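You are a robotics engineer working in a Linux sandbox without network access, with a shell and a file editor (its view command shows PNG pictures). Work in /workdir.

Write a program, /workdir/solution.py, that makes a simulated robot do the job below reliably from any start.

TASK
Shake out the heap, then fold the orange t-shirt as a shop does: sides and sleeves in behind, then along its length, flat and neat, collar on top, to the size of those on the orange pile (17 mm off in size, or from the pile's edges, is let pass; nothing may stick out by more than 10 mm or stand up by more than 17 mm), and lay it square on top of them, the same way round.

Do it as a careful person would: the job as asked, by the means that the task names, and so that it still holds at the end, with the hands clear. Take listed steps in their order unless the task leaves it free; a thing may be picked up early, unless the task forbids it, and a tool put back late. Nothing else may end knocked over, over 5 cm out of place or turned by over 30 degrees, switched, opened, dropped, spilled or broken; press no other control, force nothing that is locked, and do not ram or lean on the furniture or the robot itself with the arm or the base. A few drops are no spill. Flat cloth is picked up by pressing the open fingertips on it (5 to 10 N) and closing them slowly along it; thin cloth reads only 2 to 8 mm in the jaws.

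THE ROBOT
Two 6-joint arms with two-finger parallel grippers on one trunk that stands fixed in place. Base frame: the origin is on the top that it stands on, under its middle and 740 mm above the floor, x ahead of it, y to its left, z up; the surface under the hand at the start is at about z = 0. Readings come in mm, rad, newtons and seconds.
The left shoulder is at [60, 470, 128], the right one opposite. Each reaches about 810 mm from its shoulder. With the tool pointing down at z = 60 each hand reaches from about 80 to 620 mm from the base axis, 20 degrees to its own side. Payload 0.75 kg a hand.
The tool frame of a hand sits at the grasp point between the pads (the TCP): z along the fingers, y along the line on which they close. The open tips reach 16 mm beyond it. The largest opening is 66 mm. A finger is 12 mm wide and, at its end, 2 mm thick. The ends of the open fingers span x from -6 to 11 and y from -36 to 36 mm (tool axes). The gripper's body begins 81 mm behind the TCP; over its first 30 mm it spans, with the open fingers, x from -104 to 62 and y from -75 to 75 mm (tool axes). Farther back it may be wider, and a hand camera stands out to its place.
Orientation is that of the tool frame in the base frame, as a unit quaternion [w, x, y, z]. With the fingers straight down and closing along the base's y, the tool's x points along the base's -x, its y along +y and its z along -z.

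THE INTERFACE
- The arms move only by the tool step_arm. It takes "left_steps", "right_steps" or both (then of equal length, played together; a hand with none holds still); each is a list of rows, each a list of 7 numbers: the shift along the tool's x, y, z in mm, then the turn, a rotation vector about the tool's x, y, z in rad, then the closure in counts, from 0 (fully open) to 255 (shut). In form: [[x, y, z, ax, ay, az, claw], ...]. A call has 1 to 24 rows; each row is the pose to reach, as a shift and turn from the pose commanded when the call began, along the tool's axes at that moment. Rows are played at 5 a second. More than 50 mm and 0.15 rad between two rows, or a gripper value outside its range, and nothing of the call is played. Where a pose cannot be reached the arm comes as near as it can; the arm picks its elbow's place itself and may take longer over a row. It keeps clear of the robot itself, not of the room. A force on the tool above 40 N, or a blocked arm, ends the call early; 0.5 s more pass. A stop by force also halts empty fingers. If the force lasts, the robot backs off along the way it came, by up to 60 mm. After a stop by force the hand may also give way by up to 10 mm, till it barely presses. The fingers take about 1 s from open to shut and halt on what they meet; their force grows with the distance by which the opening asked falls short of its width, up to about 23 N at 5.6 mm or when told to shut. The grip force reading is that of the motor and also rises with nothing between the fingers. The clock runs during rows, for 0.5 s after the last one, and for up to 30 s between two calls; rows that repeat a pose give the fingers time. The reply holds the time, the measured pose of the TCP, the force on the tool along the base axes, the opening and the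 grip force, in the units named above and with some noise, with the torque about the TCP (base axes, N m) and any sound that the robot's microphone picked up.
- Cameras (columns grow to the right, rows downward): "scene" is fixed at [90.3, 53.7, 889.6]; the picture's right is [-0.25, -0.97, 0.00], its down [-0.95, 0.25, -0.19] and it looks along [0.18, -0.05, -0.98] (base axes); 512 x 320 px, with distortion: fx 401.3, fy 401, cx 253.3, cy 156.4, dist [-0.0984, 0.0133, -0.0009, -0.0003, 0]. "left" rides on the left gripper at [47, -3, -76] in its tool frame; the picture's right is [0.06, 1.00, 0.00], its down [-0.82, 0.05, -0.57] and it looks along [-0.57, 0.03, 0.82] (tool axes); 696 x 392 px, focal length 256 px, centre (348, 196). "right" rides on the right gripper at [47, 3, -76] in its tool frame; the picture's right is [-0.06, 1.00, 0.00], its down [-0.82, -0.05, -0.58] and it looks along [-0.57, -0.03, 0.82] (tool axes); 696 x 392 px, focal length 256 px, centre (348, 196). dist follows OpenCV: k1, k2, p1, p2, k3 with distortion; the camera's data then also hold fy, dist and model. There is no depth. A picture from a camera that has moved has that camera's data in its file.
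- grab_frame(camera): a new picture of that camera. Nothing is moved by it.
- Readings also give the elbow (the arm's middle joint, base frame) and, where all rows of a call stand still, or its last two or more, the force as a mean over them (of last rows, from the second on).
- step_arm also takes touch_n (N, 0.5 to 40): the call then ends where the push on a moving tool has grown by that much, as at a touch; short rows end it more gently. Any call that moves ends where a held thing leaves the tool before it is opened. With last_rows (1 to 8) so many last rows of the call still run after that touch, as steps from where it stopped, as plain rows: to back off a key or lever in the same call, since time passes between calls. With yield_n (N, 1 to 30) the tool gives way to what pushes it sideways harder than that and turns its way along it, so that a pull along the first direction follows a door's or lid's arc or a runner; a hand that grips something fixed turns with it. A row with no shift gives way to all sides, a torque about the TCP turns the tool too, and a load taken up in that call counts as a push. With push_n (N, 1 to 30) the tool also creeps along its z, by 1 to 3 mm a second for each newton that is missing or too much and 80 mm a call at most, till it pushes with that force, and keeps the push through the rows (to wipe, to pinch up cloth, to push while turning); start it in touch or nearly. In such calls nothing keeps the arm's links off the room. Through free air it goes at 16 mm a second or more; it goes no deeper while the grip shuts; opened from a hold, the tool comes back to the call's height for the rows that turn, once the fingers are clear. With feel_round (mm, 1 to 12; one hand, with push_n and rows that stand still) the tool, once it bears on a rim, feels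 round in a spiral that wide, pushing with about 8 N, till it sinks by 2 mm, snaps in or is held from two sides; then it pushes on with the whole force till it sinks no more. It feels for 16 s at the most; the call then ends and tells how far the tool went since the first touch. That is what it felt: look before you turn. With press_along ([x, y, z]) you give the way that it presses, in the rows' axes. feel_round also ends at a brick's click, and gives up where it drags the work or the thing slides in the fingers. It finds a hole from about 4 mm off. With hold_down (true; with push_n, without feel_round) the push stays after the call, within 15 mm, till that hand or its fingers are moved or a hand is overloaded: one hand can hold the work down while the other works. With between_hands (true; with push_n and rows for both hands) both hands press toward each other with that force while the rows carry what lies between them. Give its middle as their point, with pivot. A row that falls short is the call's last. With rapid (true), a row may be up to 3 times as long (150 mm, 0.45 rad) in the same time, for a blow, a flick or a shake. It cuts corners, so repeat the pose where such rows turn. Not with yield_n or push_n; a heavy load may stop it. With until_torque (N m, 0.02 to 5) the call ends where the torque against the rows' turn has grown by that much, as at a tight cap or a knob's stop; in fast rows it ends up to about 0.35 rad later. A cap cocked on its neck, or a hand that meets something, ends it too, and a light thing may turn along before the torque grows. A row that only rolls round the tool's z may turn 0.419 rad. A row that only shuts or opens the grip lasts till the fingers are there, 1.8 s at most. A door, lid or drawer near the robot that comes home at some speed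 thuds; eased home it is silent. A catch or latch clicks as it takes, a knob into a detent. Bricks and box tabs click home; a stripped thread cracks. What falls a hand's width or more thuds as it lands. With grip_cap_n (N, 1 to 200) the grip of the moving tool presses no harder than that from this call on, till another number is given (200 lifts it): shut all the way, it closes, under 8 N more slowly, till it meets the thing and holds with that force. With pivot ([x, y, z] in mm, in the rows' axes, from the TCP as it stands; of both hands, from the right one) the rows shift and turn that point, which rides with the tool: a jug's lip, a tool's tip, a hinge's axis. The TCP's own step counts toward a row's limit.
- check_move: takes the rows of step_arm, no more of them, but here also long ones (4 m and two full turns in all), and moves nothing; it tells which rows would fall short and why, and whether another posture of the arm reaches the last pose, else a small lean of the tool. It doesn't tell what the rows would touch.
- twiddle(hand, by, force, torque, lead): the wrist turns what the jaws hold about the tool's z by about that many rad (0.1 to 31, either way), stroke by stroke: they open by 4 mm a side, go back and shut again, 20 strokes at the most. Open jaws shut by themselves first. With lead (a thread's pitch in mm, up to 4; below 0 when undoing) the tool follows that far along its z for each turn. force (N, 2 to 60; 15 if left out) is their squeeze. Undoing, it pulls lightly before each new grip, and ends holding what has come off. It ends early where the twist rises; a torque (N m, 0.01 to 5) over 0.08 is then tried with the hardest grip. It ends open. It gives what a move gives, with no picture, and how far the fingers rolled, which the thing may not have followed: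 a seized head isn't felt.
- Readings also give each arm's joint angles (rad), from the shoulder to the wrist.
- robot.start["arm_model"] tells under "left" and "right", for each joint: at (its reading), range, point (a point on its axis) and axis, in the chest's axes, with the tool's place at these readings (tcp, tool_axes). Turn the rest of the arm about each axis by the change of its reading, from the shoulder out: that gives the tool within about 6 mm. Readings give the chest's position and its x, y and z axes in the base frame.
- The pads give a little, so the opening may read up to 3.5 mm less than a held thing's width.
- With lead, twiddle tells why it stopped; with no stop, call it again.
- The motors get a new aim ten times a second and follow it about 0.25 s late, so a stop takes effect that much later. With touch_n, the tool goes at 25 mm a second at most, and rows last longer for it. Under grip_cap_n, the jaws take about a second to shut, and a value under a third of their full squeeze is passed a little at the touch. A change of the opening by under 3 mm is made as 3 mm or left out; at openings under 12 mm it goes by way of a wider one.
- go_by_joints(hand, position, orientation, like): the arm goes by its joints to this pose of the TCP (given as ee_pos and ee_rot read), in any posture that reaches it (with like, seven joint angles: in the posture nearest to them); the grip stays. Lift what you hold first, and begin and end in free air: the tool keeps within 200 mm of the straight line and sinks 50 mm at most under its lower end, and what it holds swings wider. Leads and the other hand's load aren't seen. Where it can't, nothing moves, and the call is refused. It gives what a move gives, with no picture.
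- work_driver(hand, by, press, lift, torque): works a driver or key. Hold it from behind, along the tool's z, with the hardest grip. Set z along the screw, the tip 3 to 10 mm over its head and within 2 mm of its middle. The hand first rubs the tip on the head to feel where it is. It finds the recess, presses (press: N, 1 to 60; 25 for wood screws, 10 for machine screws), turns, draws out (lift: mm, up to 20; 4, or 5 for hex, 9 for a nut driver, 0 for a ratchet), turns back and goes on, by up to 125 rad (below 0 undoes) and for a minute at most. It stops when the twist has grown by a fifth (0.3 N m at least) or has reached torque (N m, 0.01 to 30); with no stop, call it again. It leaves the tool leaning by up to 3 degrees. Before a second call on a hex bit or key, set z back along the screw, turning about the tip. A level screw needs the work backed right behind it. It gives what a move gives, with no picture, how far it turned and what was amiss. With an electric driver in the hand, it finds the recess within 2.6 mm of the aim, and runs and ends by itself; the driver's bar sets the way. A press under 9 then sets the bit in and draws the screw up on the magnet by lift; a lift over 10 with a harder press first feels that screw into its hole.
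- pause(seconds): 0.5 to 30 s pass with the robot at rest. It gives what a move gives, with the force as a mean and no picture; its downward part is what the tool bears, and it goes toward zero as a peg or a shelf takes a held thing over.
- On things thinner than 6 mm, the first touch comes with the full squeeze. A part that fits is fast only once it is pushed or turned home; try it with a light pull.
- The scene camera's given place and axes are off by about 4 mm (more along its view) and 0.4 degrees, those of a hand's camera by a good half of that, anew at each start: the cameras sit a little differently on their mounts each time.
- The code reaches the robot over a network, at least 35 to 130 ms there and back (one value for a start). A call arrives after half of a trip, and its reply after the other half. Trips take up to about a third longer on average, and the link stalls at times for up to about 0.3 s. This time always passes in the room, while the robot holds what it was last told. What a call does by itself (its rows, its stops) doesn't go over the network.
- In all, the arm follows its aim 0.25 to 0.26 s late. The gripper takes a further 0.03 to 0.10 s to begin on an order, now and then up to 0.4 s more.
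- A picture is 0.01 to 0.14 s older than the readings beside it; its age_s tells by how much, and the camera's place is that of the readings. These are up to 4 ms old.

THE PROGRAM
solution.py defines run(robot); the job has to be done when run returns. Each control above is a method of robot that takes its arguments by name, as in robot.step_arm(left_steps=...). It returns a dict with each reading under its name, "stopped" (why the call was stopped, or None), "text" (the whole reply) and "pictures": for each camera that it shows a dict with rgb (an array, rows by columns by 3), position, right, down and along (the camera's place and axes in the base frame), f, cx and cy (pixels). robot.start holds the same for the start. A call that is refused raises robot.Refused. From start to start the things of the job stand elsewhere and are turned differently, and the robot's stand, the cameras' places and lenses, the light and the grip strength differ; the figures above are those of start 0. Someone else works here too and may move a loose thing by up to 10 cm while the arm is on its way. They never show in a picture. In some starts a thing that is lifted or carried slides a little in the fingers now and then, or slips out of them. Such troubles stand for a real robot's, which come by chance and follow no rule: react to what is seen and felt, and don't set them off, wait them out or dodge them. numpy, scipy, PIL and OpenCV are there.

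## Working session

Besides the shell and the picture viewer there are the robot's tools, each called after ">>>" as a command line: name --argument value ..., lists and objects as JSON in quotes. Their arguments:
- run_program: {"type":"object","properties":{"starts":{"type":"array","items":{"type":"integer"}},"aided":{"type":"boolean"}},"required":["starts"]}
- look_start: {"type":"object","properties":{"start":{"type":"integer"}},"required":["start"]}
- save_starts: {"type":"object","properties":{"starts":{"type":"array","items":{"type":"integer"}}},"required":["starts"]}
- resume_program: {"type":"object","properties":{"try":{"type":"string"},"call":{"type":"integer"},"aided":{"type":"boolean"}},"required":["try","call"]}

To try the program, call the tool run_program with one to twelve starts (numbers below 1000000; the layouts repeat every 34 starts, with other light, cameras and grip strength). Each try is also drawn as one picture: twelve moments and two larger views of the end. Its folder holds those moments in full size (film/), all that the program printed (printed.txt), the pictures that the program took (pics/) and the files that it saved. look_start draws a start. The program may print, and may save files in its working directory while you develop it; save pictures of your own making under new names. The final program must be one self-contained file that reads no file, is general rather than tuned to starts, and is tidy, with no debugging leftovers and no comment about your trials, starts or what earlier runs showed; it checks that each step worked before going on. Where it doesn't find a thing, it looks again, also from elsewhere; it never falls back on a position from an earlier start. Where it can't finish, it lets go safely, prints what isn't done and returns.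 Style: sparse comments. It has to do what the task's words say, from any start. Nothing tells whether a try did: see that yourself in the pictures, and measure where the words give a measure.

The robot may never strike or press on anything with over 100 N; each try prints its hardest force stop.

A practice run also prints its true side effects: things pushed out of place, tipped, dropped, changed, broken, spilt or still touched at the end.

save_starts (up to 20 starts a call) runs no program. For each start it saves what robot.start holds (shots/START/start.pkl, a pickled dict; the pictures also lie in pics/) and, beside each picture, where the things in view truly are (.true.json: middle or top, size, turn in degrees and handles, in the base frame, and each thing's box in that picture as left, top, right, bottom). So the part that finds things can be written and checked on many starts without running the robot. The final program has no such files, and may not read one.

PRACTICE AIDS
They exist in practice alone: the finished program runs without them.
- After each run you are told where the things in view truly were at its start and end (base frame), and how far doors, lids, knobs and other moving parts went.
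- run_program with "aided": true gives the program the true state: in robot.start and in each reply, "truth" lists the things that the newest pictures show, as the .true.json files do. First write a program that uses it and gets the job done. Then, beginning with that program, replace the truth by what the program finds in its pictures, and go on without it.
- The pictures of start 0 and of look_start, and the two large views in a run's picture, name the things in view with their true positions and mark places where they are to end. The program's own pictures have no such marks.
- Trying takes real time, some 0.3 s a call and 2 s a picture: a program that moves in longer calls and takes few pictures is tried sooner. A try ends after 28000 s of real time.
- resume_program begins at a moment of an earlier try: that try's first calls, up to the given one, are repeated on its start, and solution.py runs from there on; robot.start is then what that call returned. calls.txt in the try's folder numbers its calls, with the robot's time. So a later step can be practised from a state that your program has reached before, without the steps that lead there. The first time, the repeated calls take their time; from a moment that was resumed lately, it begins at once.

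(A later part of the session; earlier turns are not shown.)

>>> run_program --starts '[748,751,754,757,760,763,766,769,772,775,778,781]' --aided false

```text
start 748: the program ran to its end; ended at 546 s after 278 calls; force stops 0; side effects: none; picture: runs/039_start748/film.png
truly, at the start (base frame, mm): orange t-shirt middle [296.0, 53.0, 32.0], its own corners (two of the hem, then the upper outer ends) [[225.0, 17.0, 1.0], [288.0, 54.0, 1.0], [382.0, -17.0, 1.0], [214.0, 101.0, 1.0]], the middle of its top edge [382.0, 68.0, 5.0], 21% lying open; folded orange t-shirt middle [99.0, -257.0, 39.0], turned -95.0 degrees; folded orange t-shirt middle [109.0, -259.0, 18.0], turned -98.0 degrees; shirt board middle [96.0, -252.0, 4.0], turned -97.0 degrees
truly, at the end (base frame, mm): orange t-shirt middle [92.0, -261.0, 62.0], its own corners (two of the hem, then the upper outer ends) [[167.0, -264.0, 56.0], [167.0, -304.0, 59.0], [140.0, -260.0, 62.0], [123.0, -315.0, 68.0]], the middle of its top edge [206.0, -265.0, 51.0], 27% lying open; folded orange t-shirt middle [96.0, -256.0, 39.0], turned -95.0 degrees; folded orange t-shirt middle [108.0, -259.0, 18.0], turned -98.0 degrees; shirt board middle [96.0, -252.0, 4.0], turned -97.0 degrees
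Trouble: the shirt stands 25 mm out over the pile.

start 751: the program ran to its end; ended at 212 s after 105 calls; force stops 0; side effects: none; picture: runs/039_start751/film.png
truly, at the start (base frame, mm): orange t-shirt middle [390.0, 28.0, 32.0], its own corners (two of the hem, then the upper outer ends) [[313.0, 4.0, 1.0], [382.0, 29.0, 1.0], [462.0, -57.0, 1.0], [317.0, 89.0, 1.0]], the middle of its top edge [477.0, 26.0, 5.0], 21% lying open; folded orange t-shirt middle [150.0, -202.0, 39.0], turned -83.0 degrees; folded orange t-shirt middle [162.0, -193.0, 18.0], turned -85.0 degrees; shirt board middle [147.0, -198.0, 4.0], turned -84.0 degrees
truly, at the end (base frame, mm): orange t-shirt middle [138.0, -203.0, 61.0], its own corners (two of the hem, then the upper outer ends) [[210.0, -162.0, 56.0], [213.0, -234.0, 59.0], [168.0, -174.0, 61.0], [181.0, -253.0, 70.0]], the middle of its top edge [257.0, -188.0, 51.0], 29% lying open; folded orange t-shirt middle [149.0, -202.0, 39.0], turned -83.0 degrees; folded orange t-shirt middle [162.0, -193.0, 18.0], turned -85.0 degrees; shirt board middle [147.0, -198.0, 4.0], turned -84.0 degrees

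start 754: the program ran to its end; ended at 249 s after 129 calls; force stops 0; side effects: none; picture: runs/039_start754/film.png
truly, at the start (base frame, mm): orange t-shirt middle [151.0, 83.0, 32.0], its own corners (two of the hem, then the upper outer ends) [[231.0, 87.0, 1.0], [158.0, 79.0, 1.0], [101.0, 182.0, 1.0], [207.0, 6.0, 1.0]], the middle of its top edge [67.0, 105.0, 5.0], 21% lying open; folded orange t-shirt middle [314.0, 333.0, 39.0], turned 85.0 degrees; folded orange t-shirt middle [304.0, 335.0, 18.0], turned 82.0 degrees; shirt board middle [317.0, 329.0, 4.0], turned 84.0 degrees
truly, at the end (base frame, mm): orange t-shirt middle [333.0, 342.0, 62.0], its own corners (two of the hem, then the upper outer ends) [[266.0, 333.0, 59.0], [276.0, 378.0, 56.0], [278.0, 296.0, 64.0], [291.0, 346.0, 61.0]], the middle of its top edge [211.0, 360.0, 51.0], 29% lying open; folded orange t-shirt middle [323.0, 335.0, 39.0], turned 83.0 degrees; folded orange t-shirt middle [305.0, 336.0, 18.0], turned 82.0 degrees; shirt board middle [317.0, 329.0, 4.0], turned 84.0 degrees

start 757: the program ran to its end; ended at 228 s after 111 calls; force stops 0; side effects: none; picture: runs/039_start757/film.png
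truly, at the start (base frame, mm): orange t-shirt middle [351.0, 128.0, 32.0], its own corners (two of the hem, then the upper outer ends) [[271.0, 121.0, 1.0], [344.0, 131.0, 1.0], [404.0, 31.0, 1.0], [293.0, 203.0, 1.0]], the middle of its top edge [436.0, 109.0, 5.0], 21% lying open; folded orange t-shirt middle [78.0, -217.0, 39.0], turned -91.0 degrees; folded orange t-shirt middle [88.0, -215.0, 18.0], turned -94.0 degrees; shirt board middle [75.0, -213.0, 4.0], turned -92.0 degrees
truly, at the end (base frame, mm): orange t-shirt middle [56.0, -243.0, 61.0], its own corners (two of the hem, then the upper outer ends) [[129.0, -201.0, 59.0], [128.0, -264.0, 61.0], [77.0, -190.0, 61.0], [113.0, -285.0, 68.0]], the middle of its top edge [169.0, -260.0, 51.0], 28% lying open; folded orange t-shirt middle [62.0, -232.0, 39.0], turned -94.0 degrees

start 760: the program ran to its end; ended at 245 s after 121 calls; force stops 1, the hardest at 40 N; side effects: none; picture: runs/039_start760/film.png
truly, at the start (base frame, mm): orange t-shirt middle [171.0, -88.0, 32.0], its own corners (two of the hem, then the upper outer ends) [[251.0, -87.0, 1.0], [177.0, -92.0, 1.0], [126.0, 13.0, 1.0], [223.0, -168.0, 1.0]], the middle of its top edge [87.0, -62.0, 5.0], 21% lying open; folded orange t-shirt middle [321.0, 253.0, 39.0], turned 95.0 degrees; folded orange t-shirt middle [309.0, 246.0, 18.0], turned 93.0 degrees; shirt board middle [325.0, 249.0, 4.0], turned 94.0 degrees
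truly, at the end (base frame, mm): orange t-shirt middle [335.0, 253.0, 62.0], its own corners (two of the hem, then the upper outer ends) [[260.0, 227.0, 60.0], [258.0, 310.0, 56.0], [299.0, 189.0, 66.0], [304.0, 278.0, 56.0]], the middle of its top edge [211.0, 237.0, 51.0], 29% lying open; folded orange t-shirt middle [325.0, 253.0, 39.0], turned 95.0 degrees; folded orange t-shirt middle [310.0, 246.0, 18.0], turned 93.0 degrees; shirt board middle [325.0, 249.0, 4.0], turned 94.0 degrees

start 763: the program ran to its end; ended at 691 s after 358 calls; force stops 1, the hardest at 47 N; side effects: none; picture: runs/039_start763/film.png
truly, at the start (base frame, mm): orange t-shirt middle [56.0, -200.0, 32.0], its own corners (two of the hem, then the upper outer ends) [[135.0, -210.0, 1.0], [62.0, -204.0, 1.0], [27.0, -93.0, 1.0], [96.0, -286.0, 1.0]], the middle of its top edge [-22.0, -161.0, 5.0], 21% lying open; folded orange t-shirt middle [252.0, 191.0, 39.0], turned 107.0 degrees; folded orange t-shirt middle [242.0, 180.0, 18.0], turned 104.0 degrees; shirt board middle [256.0, 187.0, 4.0], turned 106.0 degrees
truly, at the end (base frame, mm): orange t-shirt middle [283.0, 156.0, 65.0], its own corners (two of the hem, then the upper outer ends) [[227.0, 138.0, 56.0], [228.0, 196.0, 60.0], [245.0, 109.0, 54.0], [270.0, 195.0, 78.0]], the middle of its top edge [196.0, 188.0, 51.0], 17% lying open; folded orange t-shirt middle [253.0, 233.0, 39.0], turned 87.0 degrees; folded orange t-shirt middle [242.0, 183.0, 18.0], turned 102.0 degrees; shirt board middle [256.0, 187.0, 4.0], turned 106.0 degrees
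Trouble: the shirt slipped out of a hand.
Trouble: the shirt does not lie spread out.
Trouble: the shirt stands 51 mm out over the pile.
Not done: the shirt does not lie neatly folded and square on the pile.

start 766: the program ran to its end; ended at 758 s after 454 calls; force stops 0; side effects: none; picture: runs/039_start766/film.png
truly, at the start (base frame, mm): orange t-shirt middle [197.0, 24.0, 32.0], its own corners (two of the hem, then the upper outer ends) [[118.0, 13.0, 1.0], [190.0, 27.0, 1.0], [255.0, -70.0, 1.0], [135.0, 96.0, 1.0]], the middle of its top edge [283.0, 10.0, 5.0], 20% lying open; folded orange t-shirt middle [-3.0, -210.0, 39.0], turned -84.0 degrees; folded orange t-shirt middle [9.0, -201.0, 18.0], turned -86.0 degrees; shirt board middle [-6.0, -206.0, 4.0], turned -85.0 degrees
truly, at the end (base frame, mm): orange t-shirt middle [309.0, 41.0, 13.0], its own corners (two of the hem, then the upper outer ends) [[227.0, -82.0, 11.0], [194.0, 163.0, 2.0], [363.0, 285.0, 11.0], [293.0, -165.0, 17.0]], the middle of its top edge [337.0, 60.0, 6.0], 41% lying open
Trouble: the shirt does not lie spread out.
Trouble: the shirt slipped out of a hand.
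Trouble: the shirt's hem does not come to lie free.
Not done: the shirt does not lie neatly folded and square on the pile.

start 769: the program ran to its end; ended at 260 s after 130 calls; force stops 0; side effects: none; picture: runs/039_start769/film.png
truly, at the start (base frame, mm): orange t-shirt middle [126.0, 95.0, 32.0], its own corners (two of the hem, then the upper outer ends) [[205.0, 107.0, 1.0], [133.0, 92.0, 1.0], [66.0, 188.0, 1.0], [190.0, 24.0, 1.0]], the middle of its top edge [40.0, 108.0, 5.0], 21% lying open; folded orange t-shirt middle [309.0, 376.0, 39.0], turned 110.0 degrees; folded orange t-shirt middle [301.0, 367.0, 18.0], turned 108.0 degrees; shirt board middle [314.0, 373.0, 4.0], turned 109.0 degrees
truly, at the end (base frame, mm): orange t-shirt middle [326.0, 387.0, 62.0], its own corners (two of the hem, then the upper outer ends) [[252.0, 342.0, 66.0], [245.0, 402.0, 55.0], [303.0, 317.0, 68.0], [312.0, 428.0, 59.0]], the middle of its top edge [214.0, 345.0, 51.0], 27% lying open; folded orange t-shirt middle [315.0, 380.0, 39.0], turned 111.0 degrees; folded orange t-shirt middle [301.0, 367.0, 18.0], turned 108.0 degrees; shirt board middle [314.0, 373.0, 4.0], turned 109.0 degrees

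start 772: the program ran to its end; ended at 673 s after 357 calls; force stops 0; side effects: none; picture: runs/039_start772/film.png
truly, at the start (base frame, mm): orange t-shirt middle [156.0, 54.0, 32.0], its own corners (two of the hem, then the upper outer ends) [[76.0, 49.0, 1.0], [149.0, 58.0, 1.0], [206.0, -45.0, 1.0], [100.0, 131.0, 1.0]], the middle of its top edge [240.0, 32.0, 5.0], 21% lying open
truly, at the end (base frame, mm): orange t-shirt middle [204.0, 63.0, 9.0], its own corners (two of the hem, then the upper outer ends) [[135.0, 294.0, 15.0], [292.0, 260.0, 2.0], [277.0, -41.0, 1.0], [251.0, -13.0, 24.0]], the middle of its top edge [183.0, -137.0, 5.0], 61% lying open
Trouble: the shirt is not folded neatly.
Trouble: the shirt's hem does not come to lie free.
Trouble: the shirt does not lie spread out.
Not done: the shirt does not lie neatly folded and square on the pile.

start 775: the program ran to its end; ended at 659 s after 348 calls; force stops 0; side effects: none; picture: runs/039_start775/film.png
truly, at the start (base frame, mm): orange t-shirt middle [205.0, 22.0, 32.0], its own corners (two of the hem, then the upper outer ends) [[127.0, 32.0, 1.0], [199.0, 26.0, 1.0], [236.0, -85.0, 1.0], [165.0, 108.0, 1.0]], the middle of its top edge [284.0, -16.0, 5.0], 21% lying open
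truly, at the end (base frame, mm): orange t-shirt middle [-91.0, -249.0, 64.0], its own corners (two of the hem, then the upper outer ends) [[21.0, -202.0, 57.0], [-23.0, -347.0, 52.0], [-124.0, -219.0, 58.0], [-62.0, -309.0, 79.0]], the middle of its top edge [-3.0, -320.0, 59.0], 27% lying open
Trouble: the shirt stands 17 mm out over the pile.
Trouble: a corner of the hem is not to be seen.
Trouble: the shirt stands 31 mm out over the pile.
Not done: the shirt does not lie neatly folded and square on the pile.

start 778: the program ran to its end; ended at 613 s after 339 calls; force stops 0; side effects: none; picture: runs/039_start778/film.png
truly, at the start (base frame, mm): orange t-shirt middle [166.0, 14.0, 32.0], its own corners (two of the hem, then the upper outer ends) [[240.0, -15.0, 1.0], [170.0, 8.0, 1.0], [161.0, 125.0, 1.0], [185.0, -79.0, 1.0]], the middle of its top edge [98.0, 69.0, 5.0], 21% lying open; folded orange t-shirt middle [327.0, 384.0, 39.0], turned 89.0 degrees; folded orange t-shirt middle [317.0, 382.0, 18.0], turned 86.0 degrees; shirt board middle [330.0, 379.0, 4.0], turned 88.0 degrees
truly, at the end (base frame, mm): orange t-shirt middle [401.0, -24.0, 17.0], its own corners (two of the hem, then the upper outer ends) [[454.0, -237.0, 12.0], [446.0, -117.0, 12.0], [425.0, 102.0, 44.0], [264.0, -94.0, 3.0]], the middle of its top edge [473.0, 11.0, 17.0], 35% lying open; folded orange t-shirt middle [329.0, 385.0, 39.0], turned 89.0 degrees; folded orange t-shirt middle [317.0, 382.0, 18.0], turned 86.0 degrees; shirt board middle [330.0, 379.0, 4.0], turned 88.0 degrees
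Trouble: the shirt stands 35 mm out over the pile.
Trouble: the shirt's hem does not come to lie free.
Not done: the shirt does not lie neatly folded and square on the pile.

start 781: the program ran to its end; ended at 222 s after 108 calls; force stops 0; side effects: none; picture: runs/039_start781/film.png
truly, at the start (base frame, mm): orange t-shirt middle [199.0, 62.0, 32.0], its own corners (two of the hem, then the upper outer ends) [[120.0, 62.0, 1.0], [193.0, 66.0, 1.0], [243.0, -40.0, 1.0], [149.0, 142.0, 1.0]], the middle of its top edge [282.0, 35.0, 5.0], 21% lying open; folded orange t-shirt middle [-23.0, -249.0, 39.0], turned -87.0 degrees; folded orange t-shirt middle [-12.0, -244.0, 18.0], turned -89.0 degrees
truly, at the end (base frame, mm): orange t-shirt middle [-36.0, -247.0, 61.0], its own corners (two of the hem, then the upper outer ends) [[42.0, -195.0, 56.0], [43.0, -298.0, 59.0], [1.0, -246.0, 57.0], [-3.0, -277.0, 67.0]], the middle of its top edge [81.0, -260.0, 54.0], 30% lying open
```

```bash
cd /workdir; ls runs | tail -15; ls runs/039_start748; wc -l solution.py; cmp solution.py src/solution_batch13.py && echo same
```

```text
038_start739
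038_start745
038_start746
039_start748
039_start751
039_start754
039_start757
039_start760
039_start763
039_start766
039_start769
039_start772
039_start775
039_start778
039_start781
calls.txt
film
film.png
pics
printed.txt
solution.py
1470 solution.py
same
```

```bash
cd /workdir; for s in 748 751 754 757 760 769 781; do echo "== $s"; ls runs/039_start$s/film | tail -3; ls runs/039_start$s/pics | grep png | tail -4; tail -5 runs/039_start$s/printed.txt; tail -1 runs/039_start$s/calls.txt | cut -c1-150; done; nproc
```

```text
== 748
09_460s.png
10_495s.png
11_546s.png
297_scene.png
299_scene.png
301_scene.png
312_right.png
Trouble: the shirt stands 25 mm out over the pile.
278 545.8 s step_arm
== 751
09_158s.png
10_187s.png
11_212s.png
112_scene.png
114_scene.png
116_scene.png
127_right.png
105 211.7 s step_arm
== 754
09_196s.png
10_222s.png
11_249s.png
134_scene.png
136_scene.png
145_scene.png
153_left.png
129 249.3 s step_arm
== 757
09_179s.png
10_202s.png
11_228s.png
117_scene.png
119_scene.png
121_scene.png
133_right.png
111 227.6 s step_arm
== 760
09_190s.png
10_217s.png
11_245s.png
131_scene.png
133_scene.png
135_scene.png
146_left.png
121 245.1 s step_arm
== 769
09_209s.png
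10_226s.png
11_260s.png
135_scene.png
137_scene.png
147_scene.png
156_left.png
130 259.7 s step_arm
== 781
09_175s.png
10_192s.png
11_222s.png
114_scene.png
116_scene.png
118_scene.png
131_right.png
108 222.1 s step_arm
2
```

View /workdir/runs/039_start757/film.png

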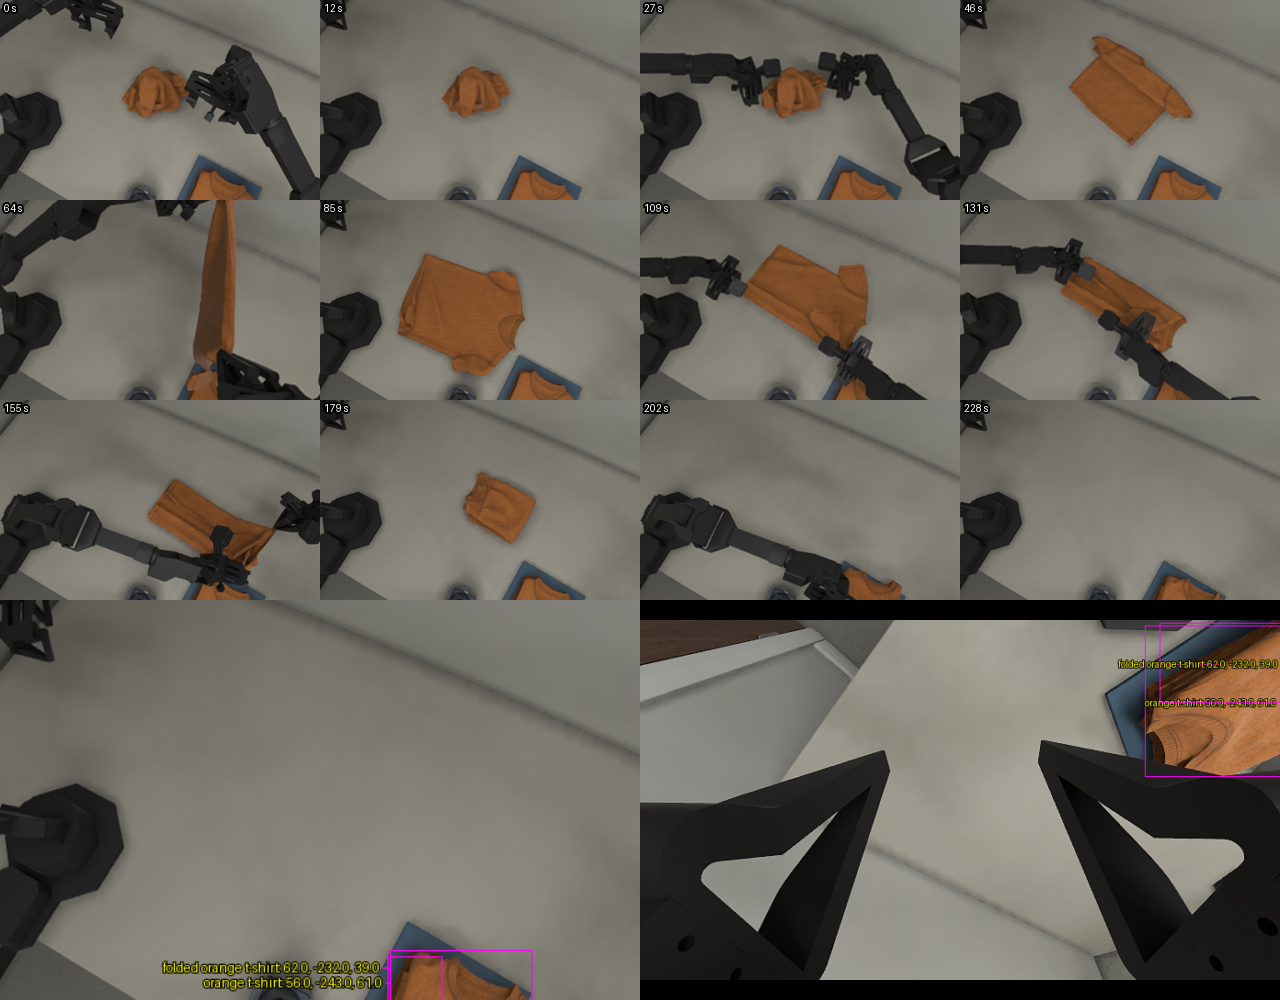

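```bash
cd /workdir; sed -n 1,60p solution.py; sed -n '/^class Job/,$p' solution.py | head -5; grep -n "^def \|^class \|    def " solution.py
```

```text
"""Shakes out a t-shirt, folds it as a shop does and lays it on the pile. Lengths in mm, angles in rad."""
import contextlib
import itertools
import math
import re

import cv2
import numpy as np
from scipy.spatial.transform import Rotation

HANDS = ("left", "right")
SIDE = {"left": 1, "right": -1}
SHOULDER = {"left": np.array([60.0, 470.0, 128.0]), "right": np.array([60.0, -470.0, 128.0])}
MAST_TOP = np.array([-140.0, 0.0, 680.0])
X, Y = np.eye(2)
DOWN = np.diag([-1.0, 1.0, -1.0])
OPEN, SHUT = 0, 255
# Shut jaws that read less than this hold nothing.
EMPTY = 0.8
TIP = 16.0
EYE = np.array([47.0, 0.0, -92.0])
# The gripper and wrist as balls, in tool axes from the fingertips.
BALLS = np.array([(0, 57, -112), (0, -57, -112), (-80, 0, -120), (-80, 0, -152), (40, 0, -100), (0, 0, -120), (0, 0, -170), (0, 0, -216)], float)
RADII = np.array([24, 24, 29, 30, 24, 40, 40, 42], float)

# Landmarks of the flat shirt as (from the hem, from the centre line).
HEM, ARMPIT, CUFF_LOW, CUFF, SEAM, COLLAR, NAPE = np.array(
    [(0, 154), (250, 150), (238, 180), (305, 232), (385, 150), (430, 58), (414, 0)], float)
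FOLD_LINE = 410.0
# Length and width of a folded shirt, of the pile's outline without the collar's points, and of the board under it.
FOLDED, PILE, BOARD = np.array([(229, 189), (212, 178), (280, 230)], float)
PILE_TOP, LAID_TOP = 50.0, 74.0
# The size folded to, the cloth that a fold takes up, and how far from its fold a towed shirt turns.
LENGTH, WIDTH, BEND, AXLE = 226.0, 178.0, 26.0, 160.0
# No new attempt begins after so many seconds.
PATIENCE = 560


class Failed(Exception):
    pass


def vec(*a):
    return np.array(a, float)


def xyz(p, z):
    return vec(p[0], p[1], z)


def norm(v):
    return np.linalg.norm(v, axis=-1)


def unit(v):
    return v / max(norm(v), 1e-9)


def wrap(a):
    return (a + math.pi) % (2 * math.pi) - math.pi
class Job(Hands):
    """The steps of the task. Left and right are swapped if need be, so that the pile always lies to the left."""

    def __init__(self, robot):
        super().__init__(robot)
39:class Failed(Exception):
43:def vec(*a):
47:def xyz(p, z):
51:def norm(v):
55:def unit(v):
59:def wrap(a):
63:def heading(a):
67:def angle_of(v):
71:def left_of(u):
75:def turned(v, angle):
79:def counts(width):
83:def spin(axes, *angles):
88:def tool(yaw, pitch=0.0):
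93:def edge_tool(yaw, facing, lean, pitch=0.0):
98:def swung(R, toward, angle):
103:def turn_between(a, b):
107:class Frame:
110:    def __init__(self, origin, yaw):
115:    def at(self, s, t):
118:    def of(self, p):
121:    def moved(self, s, t=0.0, turn=0.0):
124:    def ways(self, ways):
131:class Pose:
134:    def __init__(self, tip, R, grip=SHUT):
137:    def but(self, by=(0, 0, 0), grip=None):
140:    def toward(self, other, t):
145:    def tcp(self):
149:class Arms:
152:    def __init__(self, robot):
157:    def mirror(self):
163:    def read(self, h, what):
166:    def measured(self, h, grip=SHUT):
170:    def tip(self, h):
173:    def force(self, h):
176:    def opening(self, h):
179:    def picture(self, camera):
184:    def rows(self, legs, step, turn):
196:    def go(self, *legs, **options):
203:    def play(self, rows, **options):
227:def project(cam, P):
239:def patch(centre, radius, res=2.0, yaw=0.0):
245:def depth_in(P, centre, yaw, size):
252:def climb(score, start, steps, rounds=5):
264:class Picture:
267:    def __init__(self, cam):
280:    def at(self, P, z, layer="orange"):
285:    def lifted(self, P, z, to):
291:class Map:
294:    def __init__(self, pictures, z, half=0.0, pile=None):
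297:    def at(self, P, layer="orange"):
310:    def add(self, picture, centre):
315:        def agreement(turn):
323:    def shows(self, P):
326:    def rim(self, inside, out, far=120):
335:    def edge(self, inside, out, half, far=120):
347:    def outline(self, centre, radius, res=1.5):
356:class Overlay:
359:    def __init__(self, picture, bare, surface):
362:    def at(self, P):
367:def meet(a, b):
371:def shift_between(wide, close, centre, guess, reach=28, radius=70):
386:def follow(before, after, F, guess, first, last, doubt):
391:    def frame(x):
394:    def score(x):
402:def find_limit(picture):
419:def spot_pile(pictures):
439:def fit_pile(picture, guess):
445:    def frame(x):
448:    def score(x):
458:def toward_collar(picture, pile):
470:def farthest_ends(outline):
476:def corner(view, tip, radius=32):
483:def fit_shirt(view, guess):
495:    def frame(x):
498:    def score(x):
506:def find_hem(view, outline):
523:def collar_point(outline, F, t):
529:def neckline(view, point, F):
543:def find_collar(picture, pile):
560:def roughness(picture, pile):
568:def wrist_and_elbow(h, tip, R):
586:def body(tip, R):
590:def gap(a, b):
595:def short_of(margin, wanted=20):
599:def leanings(tip, R, step=0.4, most=1.2, dislike=25):
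606:def within_reach(h, P):
613:class Site:
619:    def __init__(self, edge, inward, facing=0, pitch=0.0, depth=15, width=44, lean=0.15, z=0.0, skew=0.24, thick=1.2):
623:    def ways(self, skews=5, pitches=17, leans=3):
634:class Room:
637:    def __init__(self):
640:    def free(self, P, foot=100):
645:    def beyond(self, P):
649:    def off_board(self, P):
652:    def surface(self, P):
656:    def margin(self, h, tip, R):
673:    def strain(self, ways, F=None, via=((0, 0, 40),)):
684:    def best(self, ways, **options):
689:    def aim(self, h, tip, R, grip=SHUT):
694:    def clear(self, h, P):
702:    def apart(self, leg):
709:    def place(self, cost, centre, yaw):
719:def seen(found, what):
725:class Hands(Arms):
728:    def __init__(self, robot):
735:    def move(self, *legs, **options):
739:        def distance(leg):
754:    def travel(self, poses, *then):
771:    def park(self, hands=HANDS):
777:    def settle(self, tips, tries=1):
785:    def hover(self, poses, height=24):
795:    def locate(self, h, view, site, first):
804:    def press_and_shut(self, poses, force):
820:    def grab(self, view, sites, lift=30, force=5):
850:    def release(self, outward, width=32, back=32):
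867:    def let_go(self, hands):
872:    def brace(self, hands):
877:    def rise(self, hands):
885:    def shake(self, *shifts):
889:    def span(self):
892:    def stretch(self, limit, step):
894:        def widen(by):
908:def end_sites(view, ends):
918:def line_sites(hem, seam, u):
922:def flap_sites(hem, cuff, v):
926:def shoulder_sites(points, u):
931:def corner_sites(F, far, width=WIDTH, inset=32):
937:def carrying(sites, z, step, most):
943:def route(F, goal, via, lead, axle, n=60, crab=0.35):
952:    def bezier(P):
961:def spaced(path):
968:class Job(Hands):
971:    def __init__(self, robot):
976:    def overhead(self, h, point):
986:    def survey(self):
1002:    def find_pile(self, guess):
1018:    def check_pile(self, picture):
1024:    def cost(self, F, cloth, *pairs, weight=1.0):
1036:    def plan(self):
1038:        def across(lean, *tips):
1058:    def third_costs(self, F, drags):
1062:        def held(s, z):
1070:    def glance(self, z=4.0):
1074:    def look(self, z=4.0, hands=HANDS):
1093:    def shake_out(self, view, sites):
1098:        def pair(centre, z):
1111:    def draw_out(self, h):
1122:    def take_hem(self, view, corners, inward):
1128:    def open_up(self):
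1151:    def spread(self):
1156:        def hang(far, z, yaw, lean=0.3):
1173:    def flat_shirt(self, guess):
1181:    def fold_line(self, view, outline, F, collar):
1188:    def turn_over(self, view, hem, seam):
1196:        def line(t, z, lean):
1209:    def first_fold(self):
1224:    def second_fold(self, view, outline):
1244:        def arc(h, a):
1255:    def measure(self, F, half, z, lengths):
1267:    def third_fold(self, F):
1277:        def tips(G, s, z, over=1.0):
1280:        def shoulders(G, s, z, over=1.0):
1296:    def place(self, length):
1301:    def far(self):
1305:    def last_stop(self, home):
1318:    def raised(self, F):
1323:    def plan_tow(self, F, goal):
1342:    def take_stack(self, view, F, inset):
1351:    def tow(self, F):
1363:        def poses(G, z):
1366:        def draw(way, heights):
1371:        def steer(G, last):
1377:        def land():
1406:    def inspect(self):
1423:    def take_off(self):
1431:    def put_down(self):
1445:    def attempt(self):
1458:def run(robot):
```

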